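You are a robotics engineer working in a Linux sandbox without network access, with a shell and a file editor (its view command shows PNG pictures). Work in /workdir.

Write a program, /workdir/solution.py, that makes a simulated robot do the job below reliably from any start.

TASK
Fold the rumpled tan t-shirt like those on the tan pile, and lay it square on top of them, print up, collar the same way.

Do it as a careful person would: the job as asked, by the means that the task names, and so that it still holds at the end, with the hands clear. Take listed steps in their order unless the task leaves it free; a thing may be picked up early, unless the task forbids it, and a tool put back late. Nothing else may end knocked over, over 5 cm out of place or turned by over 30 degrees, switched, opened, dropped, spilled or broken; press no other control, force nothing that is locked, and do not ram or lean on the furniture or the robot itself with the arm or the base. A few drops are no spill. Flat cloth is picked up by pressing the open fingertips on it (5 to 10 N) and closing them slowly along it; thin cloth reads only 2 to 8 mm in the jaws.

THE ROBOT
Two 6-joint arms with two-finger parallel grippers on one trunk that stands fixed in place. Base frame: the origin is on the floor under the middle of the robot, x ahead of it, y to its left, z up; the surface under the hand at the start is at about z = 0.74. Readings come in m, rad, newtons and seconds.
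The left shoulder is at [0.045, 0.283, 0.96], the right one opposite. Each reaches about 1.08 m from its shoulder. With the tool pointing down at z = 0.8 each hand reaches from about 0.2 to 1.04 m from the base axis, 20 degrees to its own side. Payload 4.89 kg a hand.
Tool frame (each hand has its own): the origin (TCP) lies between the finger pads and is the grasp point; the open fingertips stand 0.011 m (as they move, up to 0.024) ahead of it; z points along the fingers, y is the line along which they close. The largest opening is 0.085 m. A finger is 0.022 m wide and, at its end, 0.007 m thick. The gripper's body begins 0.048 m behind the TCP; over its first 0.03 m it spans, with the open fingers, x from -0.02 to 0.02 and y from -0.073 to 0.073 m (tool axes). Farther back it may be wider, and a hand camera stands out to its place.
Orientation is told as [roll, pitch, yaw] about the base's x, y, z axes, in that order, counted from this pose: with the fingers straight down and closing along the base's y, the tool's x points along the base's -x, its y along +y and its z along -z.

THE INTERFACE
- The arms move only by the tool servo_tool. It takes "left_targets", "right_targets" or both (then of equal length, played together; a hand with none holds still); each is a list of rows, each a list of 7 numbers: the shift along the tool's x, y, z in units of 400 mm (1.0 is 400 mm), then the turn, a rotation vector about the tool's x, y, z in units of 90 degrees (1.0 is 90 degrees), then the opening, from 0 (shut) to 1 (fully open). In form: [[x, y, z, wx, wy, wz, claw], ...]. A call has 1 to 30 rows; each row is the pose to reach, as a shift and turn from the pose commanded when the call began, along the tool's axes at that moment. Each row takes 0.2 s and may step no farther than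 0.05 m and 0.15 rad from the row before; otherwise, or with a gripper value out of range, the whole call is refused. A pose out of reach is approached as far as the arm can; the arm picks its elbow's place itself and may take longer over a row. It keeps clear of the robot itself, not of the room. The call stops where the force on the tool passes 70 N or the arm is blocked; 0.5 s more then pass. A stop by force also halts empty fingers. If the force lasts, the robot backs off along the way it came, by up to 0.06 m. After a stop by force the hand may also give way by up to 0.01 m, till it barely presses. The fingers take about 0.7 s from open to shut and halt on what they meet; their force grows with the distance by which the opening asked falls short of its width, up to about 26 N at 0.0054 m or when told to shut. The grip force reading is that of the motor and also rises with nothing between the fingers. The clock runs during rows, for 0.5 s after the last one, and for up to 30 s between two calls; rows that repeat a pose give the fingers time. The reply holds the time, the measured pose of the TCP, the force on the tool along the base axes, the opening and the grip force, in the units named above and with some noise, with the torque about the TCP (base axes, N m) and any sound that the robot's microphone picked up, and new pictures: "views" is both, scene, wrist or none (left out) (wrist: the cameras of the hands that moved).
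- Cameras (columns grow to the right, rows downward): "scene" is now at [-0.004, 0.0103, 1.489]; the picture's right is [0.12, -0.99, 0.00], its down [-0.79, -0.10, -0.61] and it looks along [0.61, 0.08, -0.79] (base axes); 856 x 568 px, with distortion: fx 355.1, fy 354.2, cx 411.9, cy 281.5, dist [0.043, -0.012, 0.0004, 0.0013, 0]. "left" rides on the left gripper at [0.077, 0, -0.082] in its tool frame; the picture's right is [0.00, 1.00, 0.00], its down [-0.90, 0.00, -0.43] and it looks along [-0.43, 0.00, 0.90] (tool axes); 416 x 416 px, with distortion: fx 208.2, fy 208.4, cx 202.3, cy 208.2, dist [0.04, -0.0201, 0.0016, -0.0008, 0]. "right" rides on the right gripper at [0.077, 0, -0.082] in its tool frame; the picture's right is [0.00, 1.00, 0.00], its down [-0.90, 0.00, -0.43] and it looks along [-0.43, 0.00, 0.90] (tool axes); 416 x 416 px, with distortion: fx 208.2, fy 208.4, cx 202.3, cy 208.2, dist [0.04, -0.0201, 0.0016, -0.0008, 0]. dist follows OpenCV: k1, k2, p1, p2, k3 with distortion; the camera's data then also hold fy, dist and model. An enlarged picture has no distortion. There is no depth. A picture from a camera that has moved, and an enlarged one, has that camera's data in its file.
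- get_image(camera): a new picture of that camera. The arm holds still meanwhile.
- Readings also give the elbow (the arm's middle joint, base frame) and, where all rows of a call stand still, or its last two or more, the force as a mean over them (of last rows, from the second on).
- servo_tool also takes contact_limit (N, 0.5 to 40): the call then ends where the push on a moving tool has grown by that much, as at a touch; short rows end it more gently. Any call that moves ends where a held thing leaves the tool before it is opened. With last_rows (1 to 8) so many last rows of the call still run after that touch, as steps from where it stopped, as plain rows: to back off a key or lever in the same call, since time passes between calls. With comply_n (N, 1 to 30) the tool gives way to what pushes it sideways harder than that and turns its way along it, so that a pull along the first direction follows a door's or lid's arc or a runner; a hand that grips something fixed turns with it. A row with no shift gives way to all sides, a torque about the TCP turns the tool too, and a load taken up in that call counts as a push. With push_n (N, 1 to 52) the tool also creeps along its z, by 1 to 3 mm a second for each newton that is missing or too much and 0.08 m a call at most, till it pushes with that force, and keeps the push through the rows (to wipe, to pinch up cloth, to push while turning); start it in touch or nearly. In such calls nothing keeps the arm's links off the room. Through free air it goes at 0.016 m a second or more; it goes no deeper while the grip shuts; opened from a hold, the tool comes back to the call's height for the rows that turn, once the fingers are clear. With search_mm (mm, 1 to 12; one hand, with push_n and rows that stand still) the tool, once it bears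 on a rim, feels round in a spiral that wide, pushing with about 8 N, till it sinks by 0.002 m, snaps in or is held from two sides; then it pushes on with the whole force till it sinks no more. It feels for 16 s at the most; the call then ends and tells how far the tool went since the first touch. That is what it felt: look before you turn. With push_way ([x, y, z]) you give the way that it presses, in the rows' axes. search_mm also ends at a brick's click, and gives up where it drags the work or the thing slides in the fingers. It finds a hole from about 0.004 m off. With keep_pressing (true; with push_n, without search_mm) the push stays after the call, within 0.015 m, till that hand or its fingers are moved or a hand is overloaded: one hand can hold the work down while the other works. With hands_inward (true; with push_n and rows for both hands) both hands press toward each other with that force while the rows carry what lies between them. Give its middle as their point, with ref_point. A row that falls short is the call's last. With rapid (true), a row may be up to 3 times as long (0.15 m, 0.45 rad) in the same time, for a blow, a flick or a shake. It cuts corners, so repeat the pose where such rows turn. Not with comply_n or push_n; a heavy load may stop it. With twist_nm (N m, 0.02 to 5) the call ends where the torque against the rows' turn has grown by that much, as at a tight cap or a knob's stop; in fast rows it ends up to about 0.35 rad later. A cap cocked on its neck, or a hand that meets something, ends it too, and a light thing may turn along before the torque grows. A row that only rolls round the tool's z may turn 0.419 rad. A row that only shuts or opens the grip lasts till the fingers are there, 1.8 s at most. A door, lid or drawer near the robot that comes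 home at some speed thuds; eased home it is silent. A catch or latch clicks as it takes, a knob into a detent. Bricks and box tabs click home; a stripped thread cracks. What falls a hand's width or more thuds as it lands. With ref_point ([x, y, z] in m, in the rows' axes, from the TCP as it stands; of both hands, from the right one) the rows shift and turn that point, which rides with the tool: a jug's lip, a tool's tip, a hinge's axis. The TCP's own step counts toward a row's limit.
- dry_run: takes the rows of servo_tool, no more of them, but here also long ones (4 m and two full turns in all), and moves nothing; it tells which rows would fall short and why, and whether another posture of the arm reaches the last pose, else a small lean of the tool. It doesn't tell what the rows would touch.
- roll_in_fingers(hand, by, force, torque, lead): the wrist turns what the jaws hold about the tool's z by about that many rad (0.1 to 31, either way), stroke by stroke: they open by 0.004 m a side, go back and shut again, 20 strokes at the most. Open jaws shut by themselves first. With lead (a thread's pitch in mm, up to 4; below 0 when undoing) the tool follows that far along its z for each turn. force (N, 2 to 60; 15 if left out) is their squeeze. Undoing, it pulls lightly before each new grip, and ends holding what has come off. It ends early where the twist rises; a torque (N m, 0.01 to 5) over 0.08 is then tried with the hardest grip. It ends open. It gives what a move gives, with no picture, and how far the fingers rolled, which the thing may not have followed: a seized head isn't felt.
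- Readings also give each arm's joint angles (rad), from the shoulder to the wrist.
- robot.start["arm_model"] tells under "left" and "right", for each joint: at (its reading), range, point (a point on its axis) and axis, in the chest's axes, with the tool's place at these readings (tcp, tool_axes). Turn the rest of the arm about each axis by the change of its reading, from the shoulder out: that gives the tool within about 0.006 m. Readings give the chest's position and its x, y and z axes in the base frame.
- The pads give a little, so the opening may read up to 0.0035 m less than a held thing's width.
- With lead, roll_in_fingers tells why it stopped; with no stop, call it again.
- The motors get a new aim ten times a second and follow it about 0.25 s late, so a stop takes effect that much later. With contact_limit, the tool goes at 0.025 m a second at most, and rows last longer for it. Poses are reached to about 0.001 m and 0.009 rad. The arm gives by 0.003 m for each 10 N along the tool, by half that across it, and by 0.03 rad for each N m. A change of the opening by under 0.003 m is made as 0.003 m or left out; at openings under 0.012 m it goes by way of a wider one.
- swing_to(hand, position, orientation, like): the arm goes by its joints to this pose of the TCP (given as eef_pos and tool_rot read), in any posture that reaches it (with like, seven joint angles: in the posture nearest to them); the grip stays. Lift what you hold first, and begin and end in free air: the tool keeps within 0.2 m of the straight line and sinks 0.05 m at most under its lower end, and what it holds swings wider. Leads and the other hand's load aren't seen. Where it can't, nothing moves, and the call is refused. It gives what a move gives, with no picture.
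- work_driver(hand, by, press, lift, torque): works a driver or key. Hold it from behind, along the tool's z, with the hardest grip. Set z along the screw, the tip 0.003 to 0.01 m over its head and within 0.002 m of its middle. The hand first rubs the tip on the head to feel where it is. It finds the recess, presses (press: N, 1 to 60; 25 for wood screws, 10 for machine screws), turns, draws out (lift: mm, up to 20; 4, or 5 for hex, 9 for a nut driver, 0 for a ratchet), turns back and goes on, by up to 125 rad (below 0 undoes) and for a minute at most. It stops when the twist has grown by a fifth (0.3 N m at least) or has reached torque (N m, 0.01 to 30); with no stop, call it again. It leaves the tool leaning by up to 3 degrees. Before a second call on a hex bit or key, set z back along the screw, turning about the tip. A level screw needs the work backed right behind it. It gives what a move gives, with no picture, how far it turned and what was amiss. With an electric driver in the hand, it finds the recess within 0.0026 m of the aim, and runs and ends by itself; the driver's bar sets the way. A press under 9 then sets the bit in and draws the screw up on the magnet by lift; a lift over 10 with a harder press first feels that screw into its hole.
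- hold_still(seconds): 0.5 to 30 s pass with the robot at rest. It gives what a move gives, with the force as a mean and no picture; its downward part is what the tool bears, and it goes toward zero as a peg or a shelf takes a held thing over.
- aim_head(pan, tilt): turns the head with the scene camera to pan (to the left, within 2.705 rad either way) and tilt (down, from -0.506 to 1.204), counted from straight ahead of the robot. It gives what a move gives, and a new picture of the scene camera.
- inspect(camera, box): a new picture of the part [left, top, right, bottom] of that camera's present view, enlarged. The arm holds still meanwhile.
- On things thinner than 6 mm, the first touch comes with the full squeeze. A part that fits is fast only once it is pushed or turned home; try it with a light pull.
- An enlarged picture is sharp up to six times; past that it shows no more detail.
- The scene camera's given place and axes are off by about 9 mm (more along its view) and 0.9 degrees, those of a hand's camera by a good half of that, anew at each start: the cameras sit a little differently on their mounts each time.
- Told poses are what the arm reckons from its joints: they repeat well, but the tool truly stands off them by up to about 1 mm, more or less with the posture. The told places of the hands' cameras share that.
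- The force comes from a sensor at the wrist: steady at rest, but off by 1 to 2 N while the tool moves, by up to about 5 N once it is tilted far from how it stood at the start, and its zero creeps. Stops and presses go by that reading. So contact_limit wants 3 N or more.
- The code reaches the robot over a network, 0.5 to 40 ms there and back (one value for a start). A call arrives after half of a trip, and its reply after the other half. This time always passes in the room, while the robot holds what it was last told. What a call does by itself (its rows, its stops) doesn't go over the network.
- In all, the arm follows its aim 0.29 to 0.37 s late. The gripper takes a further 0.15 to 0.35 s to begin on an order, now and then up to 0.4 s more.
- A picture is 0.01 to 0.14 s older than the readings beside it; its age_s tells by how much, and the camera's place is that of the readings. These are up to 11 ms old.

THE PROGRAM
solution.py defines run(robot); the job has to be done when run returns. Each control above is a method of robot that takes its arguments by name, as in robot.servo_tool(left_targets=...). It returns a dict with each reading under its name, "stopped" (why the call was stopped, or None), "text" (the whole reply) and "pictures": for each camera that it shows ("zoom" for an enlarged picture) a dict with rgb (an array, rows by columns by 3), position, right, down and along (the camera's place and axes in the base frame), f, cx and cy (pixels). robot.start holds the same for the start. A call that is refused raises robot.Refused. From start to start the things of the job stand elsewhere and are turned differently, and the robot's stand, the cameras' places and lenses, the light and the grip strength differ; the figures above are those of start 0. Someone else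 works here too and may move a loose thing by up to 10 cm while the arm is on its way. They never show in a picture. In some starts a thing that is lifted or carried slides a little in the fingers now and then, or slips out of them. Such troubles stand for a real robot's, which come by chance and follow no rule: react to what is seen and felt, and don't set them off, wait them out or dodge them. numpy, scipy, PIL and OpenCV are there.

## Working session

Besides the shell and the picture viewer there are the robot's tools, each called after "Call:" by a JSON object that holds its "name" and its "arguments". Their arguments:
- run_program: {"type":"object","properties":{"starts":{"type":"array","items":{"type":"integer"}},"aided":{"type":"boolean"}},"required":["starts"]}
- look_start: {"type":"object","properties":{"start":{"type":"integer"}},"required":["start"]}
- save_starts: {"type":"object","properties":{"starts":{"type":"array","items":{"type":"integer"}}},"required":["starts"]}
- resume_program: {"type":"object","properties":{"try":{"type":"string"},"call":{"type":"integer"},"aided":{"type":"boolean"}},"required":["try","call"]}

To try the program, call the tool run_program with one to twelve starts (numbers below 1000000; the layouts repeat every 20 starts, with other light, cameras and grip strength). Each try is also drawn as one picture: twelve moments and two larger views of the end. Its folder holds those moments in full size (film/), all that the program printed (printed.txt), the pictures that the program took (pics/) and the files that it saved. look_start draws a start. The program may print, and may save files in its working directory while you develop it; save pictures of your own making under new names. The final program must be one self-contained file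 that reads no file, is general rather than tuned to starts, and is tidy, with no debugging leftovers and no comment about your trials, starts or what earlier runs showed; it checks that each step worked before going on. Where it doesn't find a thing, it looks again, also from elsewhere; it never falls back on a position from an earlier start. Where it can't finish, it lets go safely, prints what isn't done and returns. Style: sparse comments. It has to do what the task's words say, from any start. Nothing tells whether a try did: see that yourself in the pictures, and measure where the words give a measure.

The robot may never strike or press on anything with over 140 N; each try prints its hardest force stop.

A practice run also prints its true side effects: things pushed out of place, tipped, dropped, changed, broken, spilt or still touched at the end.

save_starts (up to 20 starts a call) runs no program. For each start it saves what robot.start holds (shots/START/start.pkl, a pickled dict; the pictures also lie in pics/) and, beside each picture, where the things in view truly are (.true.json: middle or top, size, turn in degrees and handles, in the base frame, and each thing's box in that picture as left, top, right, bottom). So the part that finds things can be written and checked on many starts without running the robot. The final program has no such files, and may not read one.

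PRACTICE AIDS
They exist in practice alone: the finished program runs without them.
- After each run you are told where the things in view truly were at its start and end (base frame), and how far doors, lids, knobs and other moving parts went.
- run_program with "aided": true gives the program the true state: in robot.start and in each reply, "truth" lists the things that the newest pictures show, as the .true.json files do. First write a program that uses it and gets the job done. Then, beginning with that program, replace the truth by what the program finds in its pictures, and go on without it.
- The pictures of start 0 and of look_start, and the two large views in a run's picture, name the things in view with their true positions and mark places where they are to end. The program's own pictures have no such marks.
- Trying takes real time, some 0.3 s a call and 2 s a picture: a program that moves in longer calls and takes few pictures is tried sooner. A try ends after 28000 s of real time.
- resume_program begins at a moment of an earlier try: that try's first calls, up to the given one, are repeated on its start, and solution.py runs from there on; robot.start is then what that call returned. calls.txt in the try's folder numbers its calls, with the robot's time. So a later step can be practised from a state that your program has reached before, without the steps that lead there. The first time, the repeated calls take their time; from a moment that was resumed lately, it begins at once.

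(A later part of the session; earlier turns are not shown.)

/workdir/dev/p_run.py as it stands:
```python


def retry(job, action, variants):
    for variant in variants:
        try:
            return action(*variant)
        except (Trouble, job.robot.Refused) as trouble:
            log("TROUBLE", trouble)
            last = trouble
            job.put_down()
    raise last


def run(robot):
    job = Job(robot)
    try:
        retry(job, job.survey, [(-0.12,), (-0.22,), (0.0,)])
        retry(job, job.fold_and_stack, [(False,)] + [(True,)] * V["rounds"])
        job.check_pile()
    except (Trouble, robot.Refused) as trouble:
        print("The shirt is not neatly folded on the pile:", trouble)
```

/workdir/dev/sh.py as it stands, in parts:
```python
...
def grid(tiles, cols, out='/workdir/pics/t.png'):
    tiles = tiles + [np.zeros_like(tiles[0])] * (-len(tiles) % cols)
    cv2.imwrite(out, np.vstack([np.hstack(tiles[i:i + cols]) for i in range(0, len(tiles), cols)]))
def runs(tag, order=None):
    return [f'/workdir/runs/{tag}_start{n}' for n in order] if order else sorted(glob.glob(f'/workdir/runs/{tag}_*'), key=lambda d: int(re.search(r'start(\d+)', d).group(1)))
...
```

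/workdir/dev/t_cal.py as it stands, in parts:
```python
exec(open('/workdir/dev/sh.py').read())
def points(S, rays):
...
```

View /workdir/pics/t.png

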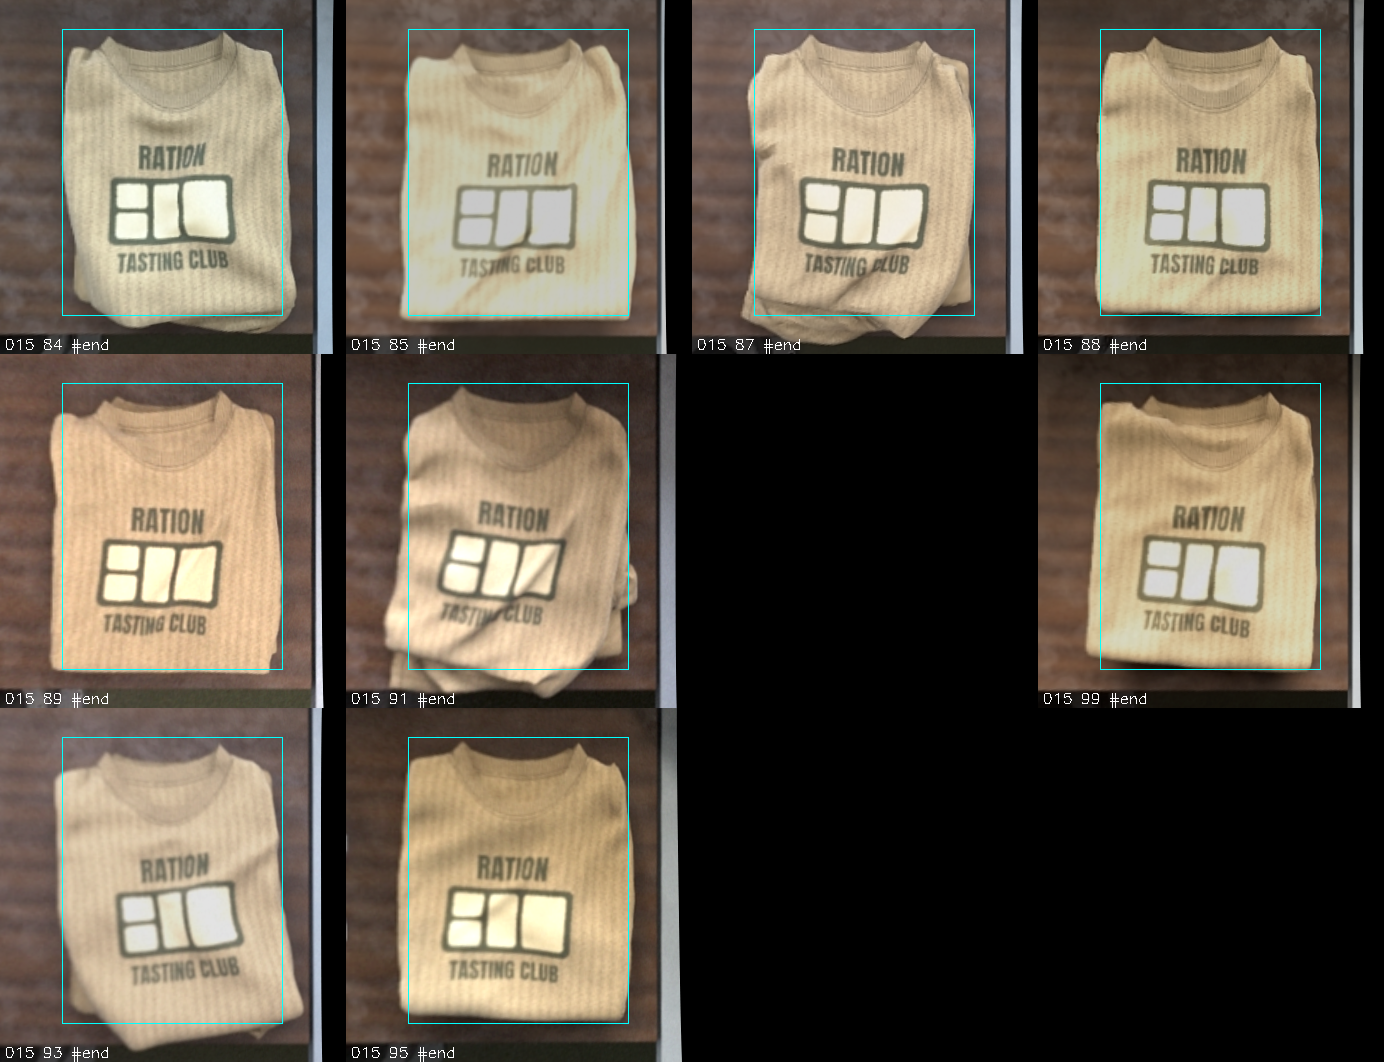

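View /workdir/pics/t2.png

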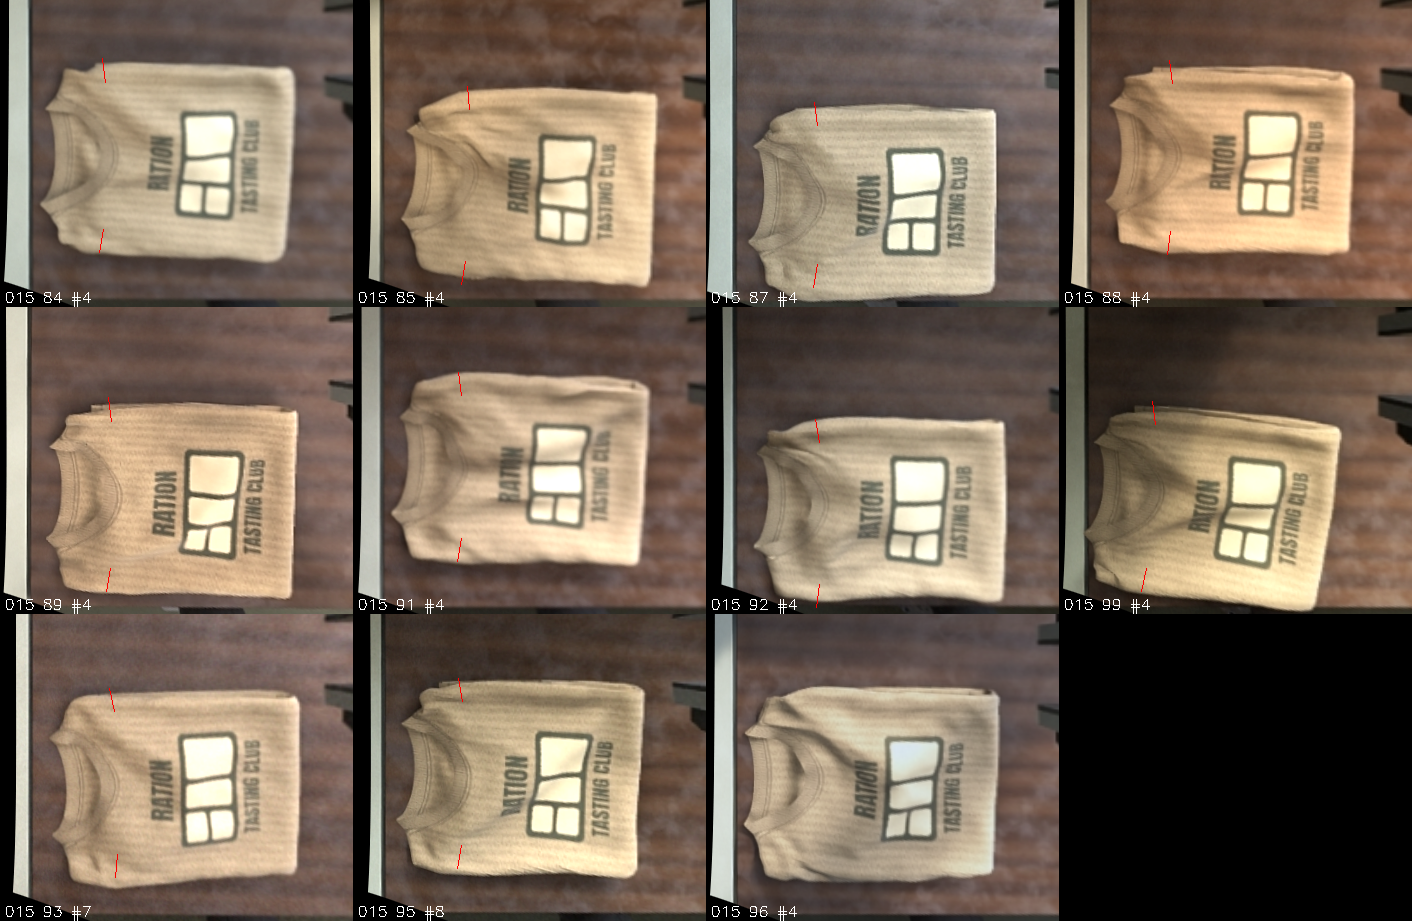

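```bash
cd /workdir; awk '/^SPOTS 4/,0' runs/015_start92/log.txt | sed 's/real=[0-9]* //' | cut -c1-420 | head -40; for n in 84 85 87 88 89 91 99 93 95; do echo "$n $(tac runs/015_start$n/log.txt | awk '/^SPOTS/{exit} {print}' | tac | grep -E 'take/take/pinch|pinch/grip|take_all_layers/carry|stack/carry' | sed -E 's/.*\| l [^|]*o=([0-9.]+) g=([0-9.]+) \| r .*o=([0-9.]+) g=([0-9.]+).*/[\1 g\2 | \3 g\4]/' | tr '\n' ' ')"; done
```

```text
SPOTS 4 [[0.4071, 0.413, -0.15], [0.6551, 0.4136, 0.15]]
59 take/hover/travel t=160.0 | l [0.403, 0.417, 0.833] F=[-0.6, -0.7, 0.5] o=58.1 g=0.1 | r [0.66, 0.396, 0.824] F=[3.0, 1.9, -3.0] o=58.1 g=0.0 
DRIFT 0.006 0.92 0.92 (80, 80)
61 take/pinch/move t=161.7 | l [0.403, 0.417, 0.772] F=[-0.2, -0.5, 0.6] o=58.1 g=0.0 | r [0.66, 0.395, 0.77] F=[2.6, 1.9, -1.7] o=58.3 g=0.9 
62 pinch/press/stay t=162.9 | l [0.403, 0.416, 0.765] F=[-0.3, -0.1, 1.3] o=58.3 g=0.7 | r [0.658, 0.405, 0.767] F=[2.4, -1.3, 6.4] o=58.7 g=1.8 
63 pinch/press/stay t=164.1 | l [0.404, 0.415, 0.762] F=[-1.2, 0.8, 5.9] o=58.7 g=2.1 | r [0.658, 0.407, 0.766] F=[2.4, -1.4, 9.7] o=59.2 g=2.8 
64 pinch/press/stay t=165.3 | l [0.404, 0.415, 0.761] F=[-1.8, 2.0, 8.1] o=59.2 g=3.2 | r [0.658, 0.409, 0.766] F=[2.2, -1.8, 10.8] o=59.2 g=3.0 
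65 take/take/pinch t=167.9 | l [0.408, 0.414, 0.759] F=[-52.7, 17.4, -4.5] o=64.9 g=30.9 | r [0.637, 0.408, 0.768] F=[7.3, 1.1, 16.0] o=12.1 g=3.4 
66 pinch/grip/stay t=173.5 | l [0.407, 0.414, 0.759] F=[-52.7, 17.6, -4.4] o=64.5 g=31.0 | r [0.636, 0.408, 0.768] F=[1.4, -1.4, 16.0] o=6.4 g=19.6 
67 take_all_layers/carry/move t=174.4 | l [0.406, 0.409, 0.774] F=[-0.7, -1.9, 3.1] o=27.5 g=0.1 | r [0.634, 0.404, 0.778] F=[1.3, 0.6, -0.7] o=5.9 g=17.4 stopped in row 2 (left hand): the force on the tool passed its limit at 104 N (the readings are from after the stop); the commanded pose is now the measured one
TROUBLE stopped in row 2 (left hand): the force on the tool passed its limit at 104 N (the readings are from after the stop); the commanded pose is now the measured one
68 let_go/grip/stay t=175.8 | l [0.41, 0.411, 0.77] F=[0.5, -0.7, 4.4] o=25.3 g=1.4 | r [0.636, 0.406, 0.772] F=[4.5, 2.3, -2.1] o=24.9 g=0.1 
69 put_down/let_go/move t=177.2 | l [0.406, 0.416, 0.858] F=[-0.8, -0.6, -0.2] o=25.3 g=0.2 | r [0.64, 0.381, 0.849] F=[3.3, 1.9, -3.0] o=24.9 g=0.0 
STEP turn_back next look 5
70 look/views_from/travel t=182.6 | l [0.768, 0.319, 1.158] F=[-0.4, 0.0, -0.2] o=25.3 g=0.1 | r [0.769, -0.097, 1.157] F=[0.1, 0.1, -0.7] o=24.9 g=0.2 
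DRIFT 0.03 0.32 0.32 (80, 80)
LOOK 5 after call 71 []
STEP spread next look 6
72 look/views_from/travel t=183.9 | l [0.767, 0.319, 1.158] F=[0.4, -0.5, -0.7] o=25.3 g=0.1 | r [0.767, -0.097, 1.159] F=[0.2, 0.8, -0.5] o=24.9 g=0.1 
DRIFT 0.03 0.33 0.33 (80, 80)
LOOK 6 after call 73 []
SPOTS 6 [[0.4482, 0.484, -2.68], [0.6284, 0.4896, 2.82]]
74 take/hover/travel t=192.2 | l [0.454, 0.469, 0.847] F=[-0.2, -0.6, 0.2] o=40.0 g=0.0 | r [0.612, 0.413, 0.84] F=[1.3, 0.7, -3.2] o=40.0 g=0.1 
75 take/hover/travel t=193.2 | l [0.448, 0.484, 0.834] F=[-0.5, -0.4, -0.4] o=40.0 g=0.0 | r [0.623, 0.473, 0.825] F=[2.0, 1.1, -3.0] o=40.0 g=0.1 
DRIFT 0.006 0.76 0.76 (80, 80)
77 take/pinch/move t=195.0 | l [0.448, 0.484, 0.767] F=[-0.5, -0.2, 0.3] o=40.0 g=0.2 | r [0.622, 0.472, 0.774] F=[3.7, 4.7, 14.2] o=40.0 g=0.1 
78 pinch/press/stay t=196.2 | l [0.448, 0.484, 0.766] F=[-1.0, -0.1, 8.4] o=40.5 g=1.0 | r [0.623, 0.473, 0.773] F=[1.9, 0.1, 13.6] o=40.0 g=0.1 
79 pinch/grip/stay t=198.7 | l [0.449, 0.484, 0.768] F=[1.2, -0.1, 2.3] o=4.4 g=7.9 | r [0.623, 0.476, 0.775] F=[2.2, 2.0, 4.0] o=3.5 g=34.9 stopped in row 1 (right hand): the force on the tool passed its limit at 70 N (the readings are from after the stop); the commanded pose is now the measured one
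TROUBLE stopped in row 1 (right hand): the force on the tool passed its limit at 70 N (the readings are from after the stop); the commanded pose is now the measured one
80 let_go/grip/stay t=199.8 | l [0.448, 0.484, 0.767] F=[-0.2, 0.2, 2.9] o=25.3 g=0.1 | r [0.623, 0.475, 0.772] F=[2.2, 2.8, 5.2] o=24.9 g=0.0 
81 put_down/let_go/move t=201.5 | l [0.448, 0.484, 0.857] F=[-0.9, -0.6, -1.0] o=25.3 g=0.0 | r [0.614, 0.451, 0.846] F=[2.0, 1.3, -4.3] o=24.9 g=0.1 
STEP turn_back next look 7
82 look/views_from/travel t=208.4 | l [0.748, 0.318, 1.148] F=[-1.1, 0.7, 0.2] o=25.3 g=0.0 | r [0.751, -0.111, 1.152] F=[-0.3, 0.5, -0.3] o=24.9 g=0.0 
83 look/views_from/travel t=210.0 | l [0.768, 0.318, 1.158] F=[-0.8, -0.3, -0.5] o=25.3 g=0.0 | r [0.767, -0.099, 1.158] F=[-0.1, -0.2, 0.1] o=24.9 g=0.0 
DRIFT 0.03 0.33 0.33 (80, 80)
LOOK 7 after call 84 []
STEP spread next look 8
85 look/views_from/travel t=212.2 | l [0.767, 0.318, 1.158] F=[-0.8, -0.9, -0.1] o=25.3 g=0.0 | r [0.767, -0.098, 1.157] F=[0.0, 0.1, -0.4] o=24.9 g=0.0 
DRIFT 0.03 0.33 0.33 (80, 80)
LOOK 8 after call 86 []
84 [12.9 g3.7 | 14.4 g3.3] [6.6 g16.3 | 7.4 g22.2] [5.5 g25.2 | 6.2 g19.8] [5.1 g24.6 | 5.9 g19.0] [5.1 g24.8 | 5.9 g19.2] [5.1 g24.9 | 5.9 g18.9] 
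85 [13.7 g3.6 | 12.9 g3.4] [7.4 g18.2 | 8.6 g12.0] [7.0 g18.2 | 6.2 g6.7] [7.0 g18.1 | 5.9 g5.5] [7.4 g19.0 | 5.9 g5.9] 
87 [12.8 g7.2 | 11.5 g3.2] [7.6 g26.9 | 3.6 g29.8] [7.2 g24.7 | 3.6 g29.6] [7.2 g24.5 | 3.6 g29.6] [7.2 g25.0 | 3.6 g29.9] [7.2 g24.6 | 3.6 g29.5] 
88 [12.4 g6.4 | 13.1 g1.9] [7.6 g20.8 | 6.4 g14.9] [6.9 g16.5 | 4.4 g41.9] [6.4 g15.1 | 4.4 g42.0] [6.4 g14.8 | 4.4 g42.1] [6.4 g14.9 | 4.4 g42.1] 
89 [14.8 g3.5 | 14.0 g1.5] [7.6 g19.7 | 7.2 g23.8] [6.8 g17.9 | 6.1 g20.3] [6.8 g17.6 | 6.1 g19.5] [7.2 g18.4 | 6.1 g19.7] 
91 [13.2 g5.3 | 12.7 g5.0] [7.9 g24.5 | 7.9 g11.9] [6.7 g22.0 | 6.5 g7.9] [6.7 g22.1 | 6.0 g7.2] [7.2 g23.0 | 6.5 g6.5] 
99 [15.2 g4.7 | 14.4 g3.2] [7.0 g23.1 | 8.6 g10.4] [6.2 g20.8 | 6.6 g6.2] [6.2 g21.7 | 6.6 g6.4] [6.2 g21.2 | 6.6 g6.4] [6.6 g21.7 | 6.6 g6.5] 
93 [12.7 g4.5 | 12.0 g5.1] [7.2 g15.5 | 6.5 g16.5] [6.7 g13.9 | 5.3 g24.9] [6.7 g14.3 | 4.8 g24.5] [6.7 g13.3 | 4.8 g24.3] [6.7 g13.8 | 4.8 g24.8] 
95 [13.6 g2.8 | 14.0 g4.5] [7.1 g12.8 | 8.5 g14.0] [6.9 g10.6 | 6.9 g10.0] [6.4 g9.5 | 6.9 g8.5] [6.4 g9.9 | 6.9 g9.0] [6.9 g10.4 | 6.9 g9.2] 
```

View /workdir/runs/015_start92/film.png

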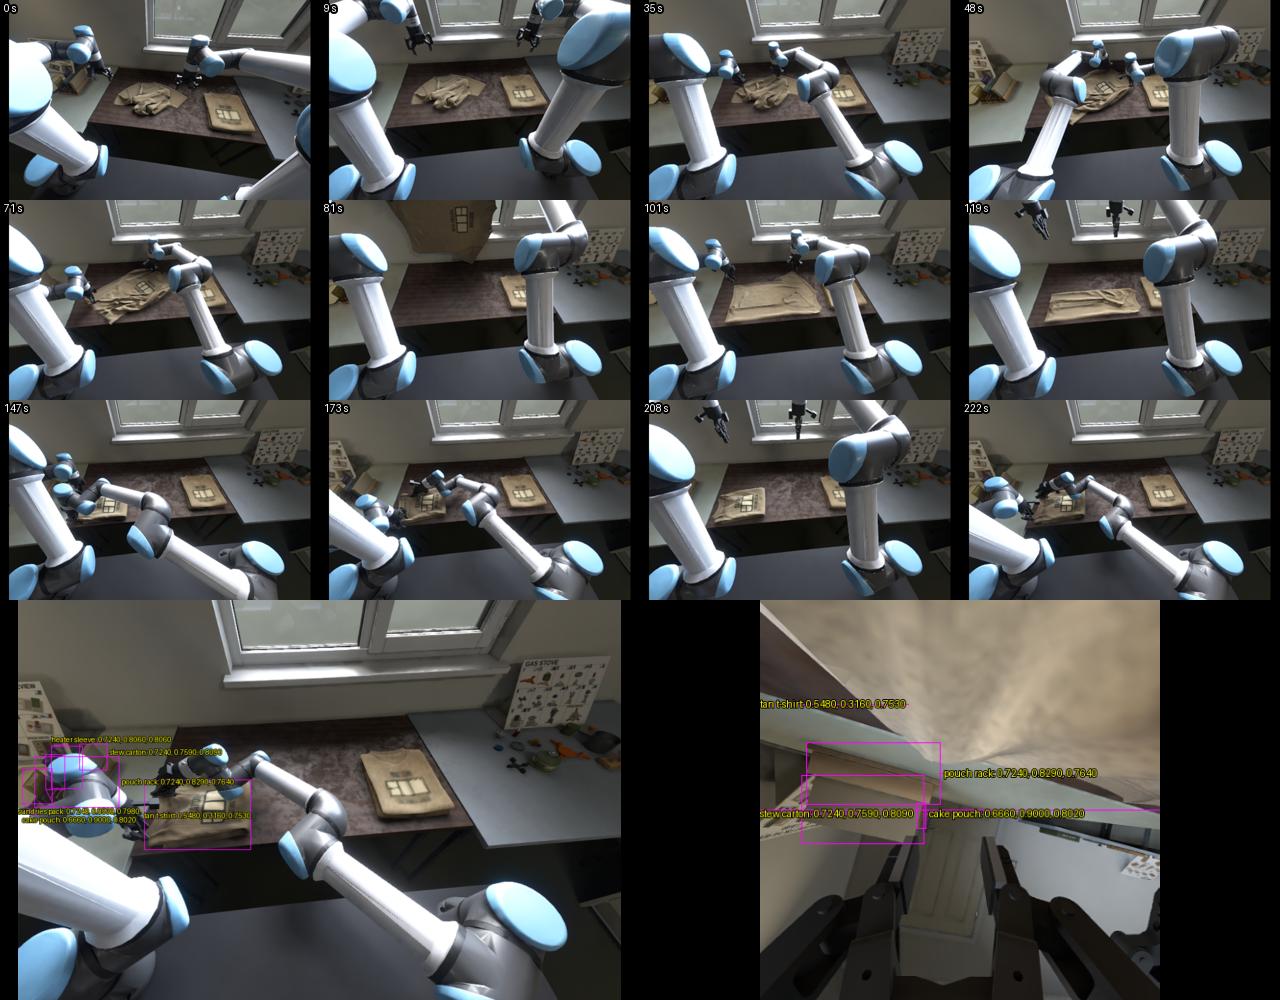

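```bash
cd /workdir; tail -5 runs/015_start92/log.txt | cut -c1-300; cat dev/r8.py | head -20 | cut -c1-220; python - <<'F'
exec(open('/workdir/dev/sh.py').read())
T=[]
for d in runs('015',[84,87,91,93,85,88,89,95]):
    L=sorted(glob.glob(d+'/pics/*_left.png')); 
    zs=sorted(glob.glob(d+'/pics/*_scene.png'))[-2]
    n=int(os.path.basename(zs)[:3]); f=[f for f in L if int(os.path.basename(f)[:3])<n][-1]
    T+=[cv2.putText(cv2.resize(cv2.imread(g),None,fx=.8,fy=.8),d[-2:],(5,20),0,.6,(0,0,255)) for g in (f,f.replace('left','right'))]
grid(T,4)
F
```

```text
87 take/hover/travel t=219.5 real=2901 | l [0.438, 0.46, 0.852] F=[-0.5, -0.5, 0.7] o=40.5 g=0.0 | r [0.6, 0.409, 0.849] F=[1.7, 1.7, -3.0] o=39.6 g=0.1 
88 take/hover/travel t=221.0 real=2905 | l [0.43, 0.476, 0.833] F=[-0.7, 0.0, -0.3] o=40.5 g=0.0 | r [0.609, 0.48, 0.82] F=[3.6, 2.3, -4.3] o=39.6 g=0.0 
DRIFT 0.006 0.79 0.79 (80, 80)
90 take/pinch/move t=222.0 real=2910 | l [0.43, 0.476, 0.82] F=[-0.3, -0.5, -0.3] o=40.5 g=0.1 | r [0.609, 0.48, 0.821] F=[3.7, 2.5, -4.0] o=39.6 g=0.0  right hand out of reach, approached as far as the arm can: row 1 (row 1: joint 3 at its end (1 is at the shoulder); short by 0.011 m and 0.017 rad)
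TROUBLE an arm fell short of its aim


ORDER = [0, 1, 2, 3, 4, 8, 13, 15, 5, 12, 19, 10]
OPTIONS = dict(
    u1=(0.19,), pull=(1.5,), u2=(0.153,), rise2=(0, 0.04), drag2=(0.03,), sweep2=(0.025, 0.025, 0),
    u3=(0.275, 0.31, "tip", "cuff"), twist3=(1,), taut3=(0.012, 0.012, 0.012, 0.012, 0.022, 0.022, 0.022, 0.022), arc3=(0.4,),
    slant4=(0.2,), bite4=(0.026,), taut4=(0.004,), hem=(0.05, 0.05, 0.05, 0.04, 0.04), arc4=(0.14,), sweep4=(0.03, 0.02),
    slant5=(0, 0, 0, 0.3, 0.3, -0.3, -0.3, 0, 0, 0, 0, 0), scoop=(0.2, 0.35, 0.1, 0.15, 0.25, 0.15, 0.3, 0.5, 0.3, 0.1, 0.2, 0.2),
    bite5=(0.035, 0.035, 0.04, 0.035, 0.035, 0.035, 0.035, 0.035, 0.03, 0.04, 0.03, 0.035), overlap=(0.013,), f5=(10,), taut5=(0.004,), tilt5=(0.3, 0.5), sweep5=(0.03,), pat=(0.025, 0.04))


def run(robot):
    n = ORDER.index(layout(robot))
    V.update({k: v[n % len(v)] for k, v in OPTIONS.items()})
    log(V)
    job = Job(Spy(robot))
    try:
        job.survey()
        p = job.pile
        log("PILE", p.height, p.size, p.frame.origin, p.frame.heading, "TABLE", job.table.near, job.table.far, job.table.left)
```

View /workdir/pics/t.png

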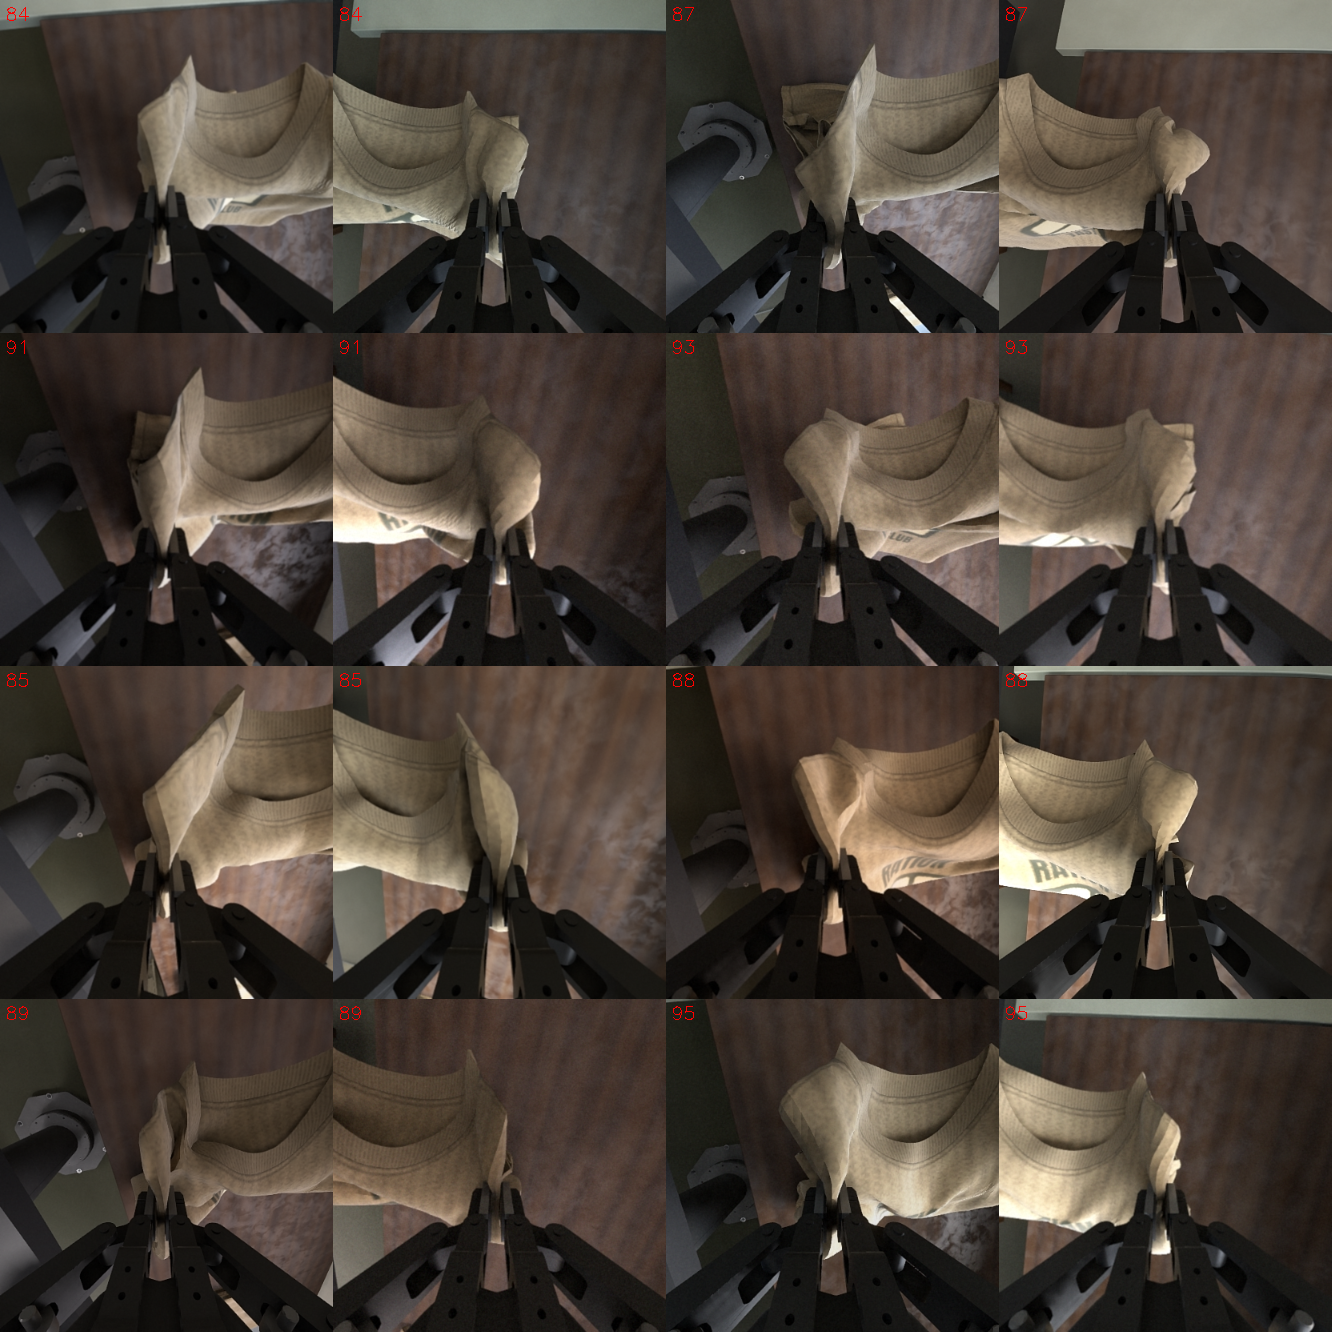

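```bash
cd /workdir; ls; ls dev; wc -l dev/p_*.py dev/h_dev.py dev/r12.py; cat dev/build.sh; cat dev/r12.py; cat dev/h_dev.py
```

```text
dev
pics
runs
shots
solution.py
start0
build.sh
cal.py
e1.py
e2.py
e3.py
e4.py
fake.py
fake2.py
h_dev.py
kin.py
lib.py
old_job10.py
old_job6.py
old_job7.py
old_job8.py
old_see8.py
p_base.py
p_job.py
p_move.py
p_pile.py
p_run.py
p_see.py
r10.py
r11.py
r12.py
r6.py
r7.py
r8.py
r9.py
sh.py
sheet.py
t_cal.py
t_see.py
viz.py
   66 dev/p_base.py
  352 dev/p_job.py
  214 dev/p_move.py
   30 dev/p_pile.py
   21 dev/p_run.py
  269 dev/p_see.py
  122 dev/h_dev.py
    5 dev/r12.py
 1079 total
#!/bin/sh
# usage: build.sh rN start...
cd /workdir/dev; r=$1; shift
cat p_base.py p_see.py p_pile.py p_move.py p_job.py p_run.py h_dev.py $r.py > ../solution.py
python - "$@" >> ../solution.py <<'F'
import pickle, sys
S = [pickle.load(open(f'/workdir/shots/{n}/start.pkl', 'rb')) for n in sys.argv[1:] or [0]]
print("KEYS =", [(float(s['left_eef_pos'][0]), float(s['right_eef_pos'][0])) for s in S])
F


OPTIONS = dict(rounds=2, flap=0.101, inside=0.042, f2=9, u2=0.139, near=0.129, W=0.26, u3=0.31, hem=0.08,
               bite5=0.032, slant5=0.15, scoop=0.18, start5=0.035, clear5=0.055, ahead5=(0.45, 0.7), last5=(0.018, 0.018, 0.008, 0.008),
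               fail=(None,) * 8 + ("fold_side", "fold_in_half", "stack", "left"))


# ---- dev harness ----
import pickle, time, traceback
V = {}
T0 = time.time()


def log(*a):
    with open("log.txt", "a") as f:
        print(*a, file=f)


class Spy:
    def __init__(self, robot):
        self.robot, self.start, self.Refused, self.n, self.last = robot, robot.start, robot.Refused, 0, robot.start

    def __getattr__(self, name):
        def call(**k):
            stack = [f.name for f in traceback.extract_stack()[:-1] if f.name not in ("play", "run", "<module>", "call")][-4:]
            if name == "servo_tool" and "views" not in k and stack[-2] == "carry" and stack[-3] in FILM:
                k["views"] = "scene"
            r = self.last = getattr(self.robot, name)(**k)
            self.n += 1
            if name == "servo_tool":
                log(f"{self.n} {'/'.join(stack[-3:])} t={r['time_s']:.1f} real={time.time()-T0:.0f}", *[
                    f"| {h[0]} {np.round(r[h+'_eef_pos'], 3).tolist()} F={r[h+'_ft_force']} o={r[h+'_opening']*1000:.1f} g={r[h+'_grip_force']}" for h in HANDS], r["stopped"] or "", *[l for l in r.get("text", "").splitlines() if "short" in l or "reach" in l or "clear" in l][:2])
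            return r
        return call


FILM = ("spread", "turn_over", "fold_side", "fold_in_half", "stack")
plain_look, plain_take = Job.look, Job.take


def look(self, *a, how=plain_look, **k):
    try:
        return how(self, *a, **k)
    finally:
        self.looks = getattr(self, "looks", -1) + 1
        pickle.dump({"views": [(v.camera, dict(v.picture)) for v in self.views], "mounts": self.mounts, "truth": self.robot.last.get("truth")}, open(f"look_{self.looks}.pkl", "wb"))
        log(f"LOOK {self.looks} after call {self.robot.n}", [{k: t[k] for k in ("corners", "own_corners", "neck", "top_z")} for t in self.robot.last.get("truth", []) if t["name"] == "tan t-shirt"])


def note(self, name, *a):
    self.notes = getattr(self, "notes", 0) + 1
    pickle.dump({"views": [(v.camera, dict(v.picture)) for v in self.views], "mounts": self.mounts, "truth": self.robot.last.get("truth")}, open(f"look_{name}{self.notes}.pkl", "wb"))
    log("NOTE", name, *a, [t["own_corners"][:2] for t in self.robot.last.get("truth", []) if t["name"] == "tan t-shirt"])


Job.note = note


def take(self, spots, *a, **k):
    log(f"SPOTS {self.looks}", [[*np.round(xy, 4).tolist(), round(float(angle_of(axes[:, 1])), 2)] for xy, axes in spots.values()])
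    return plain_take(self, spots, *a, **k)


plain_fit = fit_mounts


def fit_mounts(views):
    pickle.dump([(v.camera, dict(v.picture)) for v in views], open("survey.pkl", "wb"))
    return plain_fit(views)


plain_init, plain_check, plain_find = Job.__init__, Job.check_pile, Job.find_pile


def init(self, robot):
    x = robot.start["left_eef_pos"][0], robot.start["right_eef_pos"][0]
    n = min(range(len(KEYS)), key=lambda i: abs(KEYS[i][0] - x[0]) + abs(KEYS[i][1] - x[1]))
    V.update({k: v[n % len(v)] if isinstance(v, tuple) else v for k, v in OPTIONS.items()})
    log(V)
    plain_init(self, Spy(robot))


def check(self):
    try:
        plain_check(self)
    finally:
        pile = self.pile
        middle = pile.corners().mean(0)
        self.views = self.views[:1] + self.hand_views(["right"])
        for xy, yaw in (((0.0, 0.32), -QUARTER), ((0.27, 0.12), np.pi + 0.4)):
            tip, axes = camera_over(middle + xy, 0.24, yaw)
            self.arms.travel({"right": (tip, turned(axes, flat(unit(yaw + QUARTER)), -0.6))}, views="wrist")
            self.views += self.hand_views(["right"])
        pickle.dump({"views": [(v.camera, dict(v.picture)) for v in self.views], "mounts": self.mounts}, open("look_end.pkl", "wb"))


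def find(self, views):
    plain_find(self, views)
    p = self.pile
    log("PILE", p.height, p.width, p.length, p.frame.origin, p.frame.heading, "TABLE", self.table.near, self.table.far, self.table.left)


Job.look, Job.take, Job.__init__, Job.check_pile, Job.find_pile = look, take, init, check, find



plain_attempt, plain_tauten = Job.attempt, Job.tauten


def attempt(self, step, laid):
    log("STEP", step.__name__, "next look", getattr(self, "looks", -1) + 1)
    if V.get("fail") == step.__name__:
        V["fail"] = None
        raise Trouble("injected")
    return plain_attempt(self, step, laid)


def tauten(self):
    if V.get("fail") in HANDS:
        hand, V["fail"] = V["fail"], None
        self.arms.grip([hand], 0.03)
        self.arms.grip([hand], 0)
        self.carry({hand: self.arms.tip(hand)})
    return plain_tauten(self)


Job.attempt, Job.tauten = attempt, tauten
```

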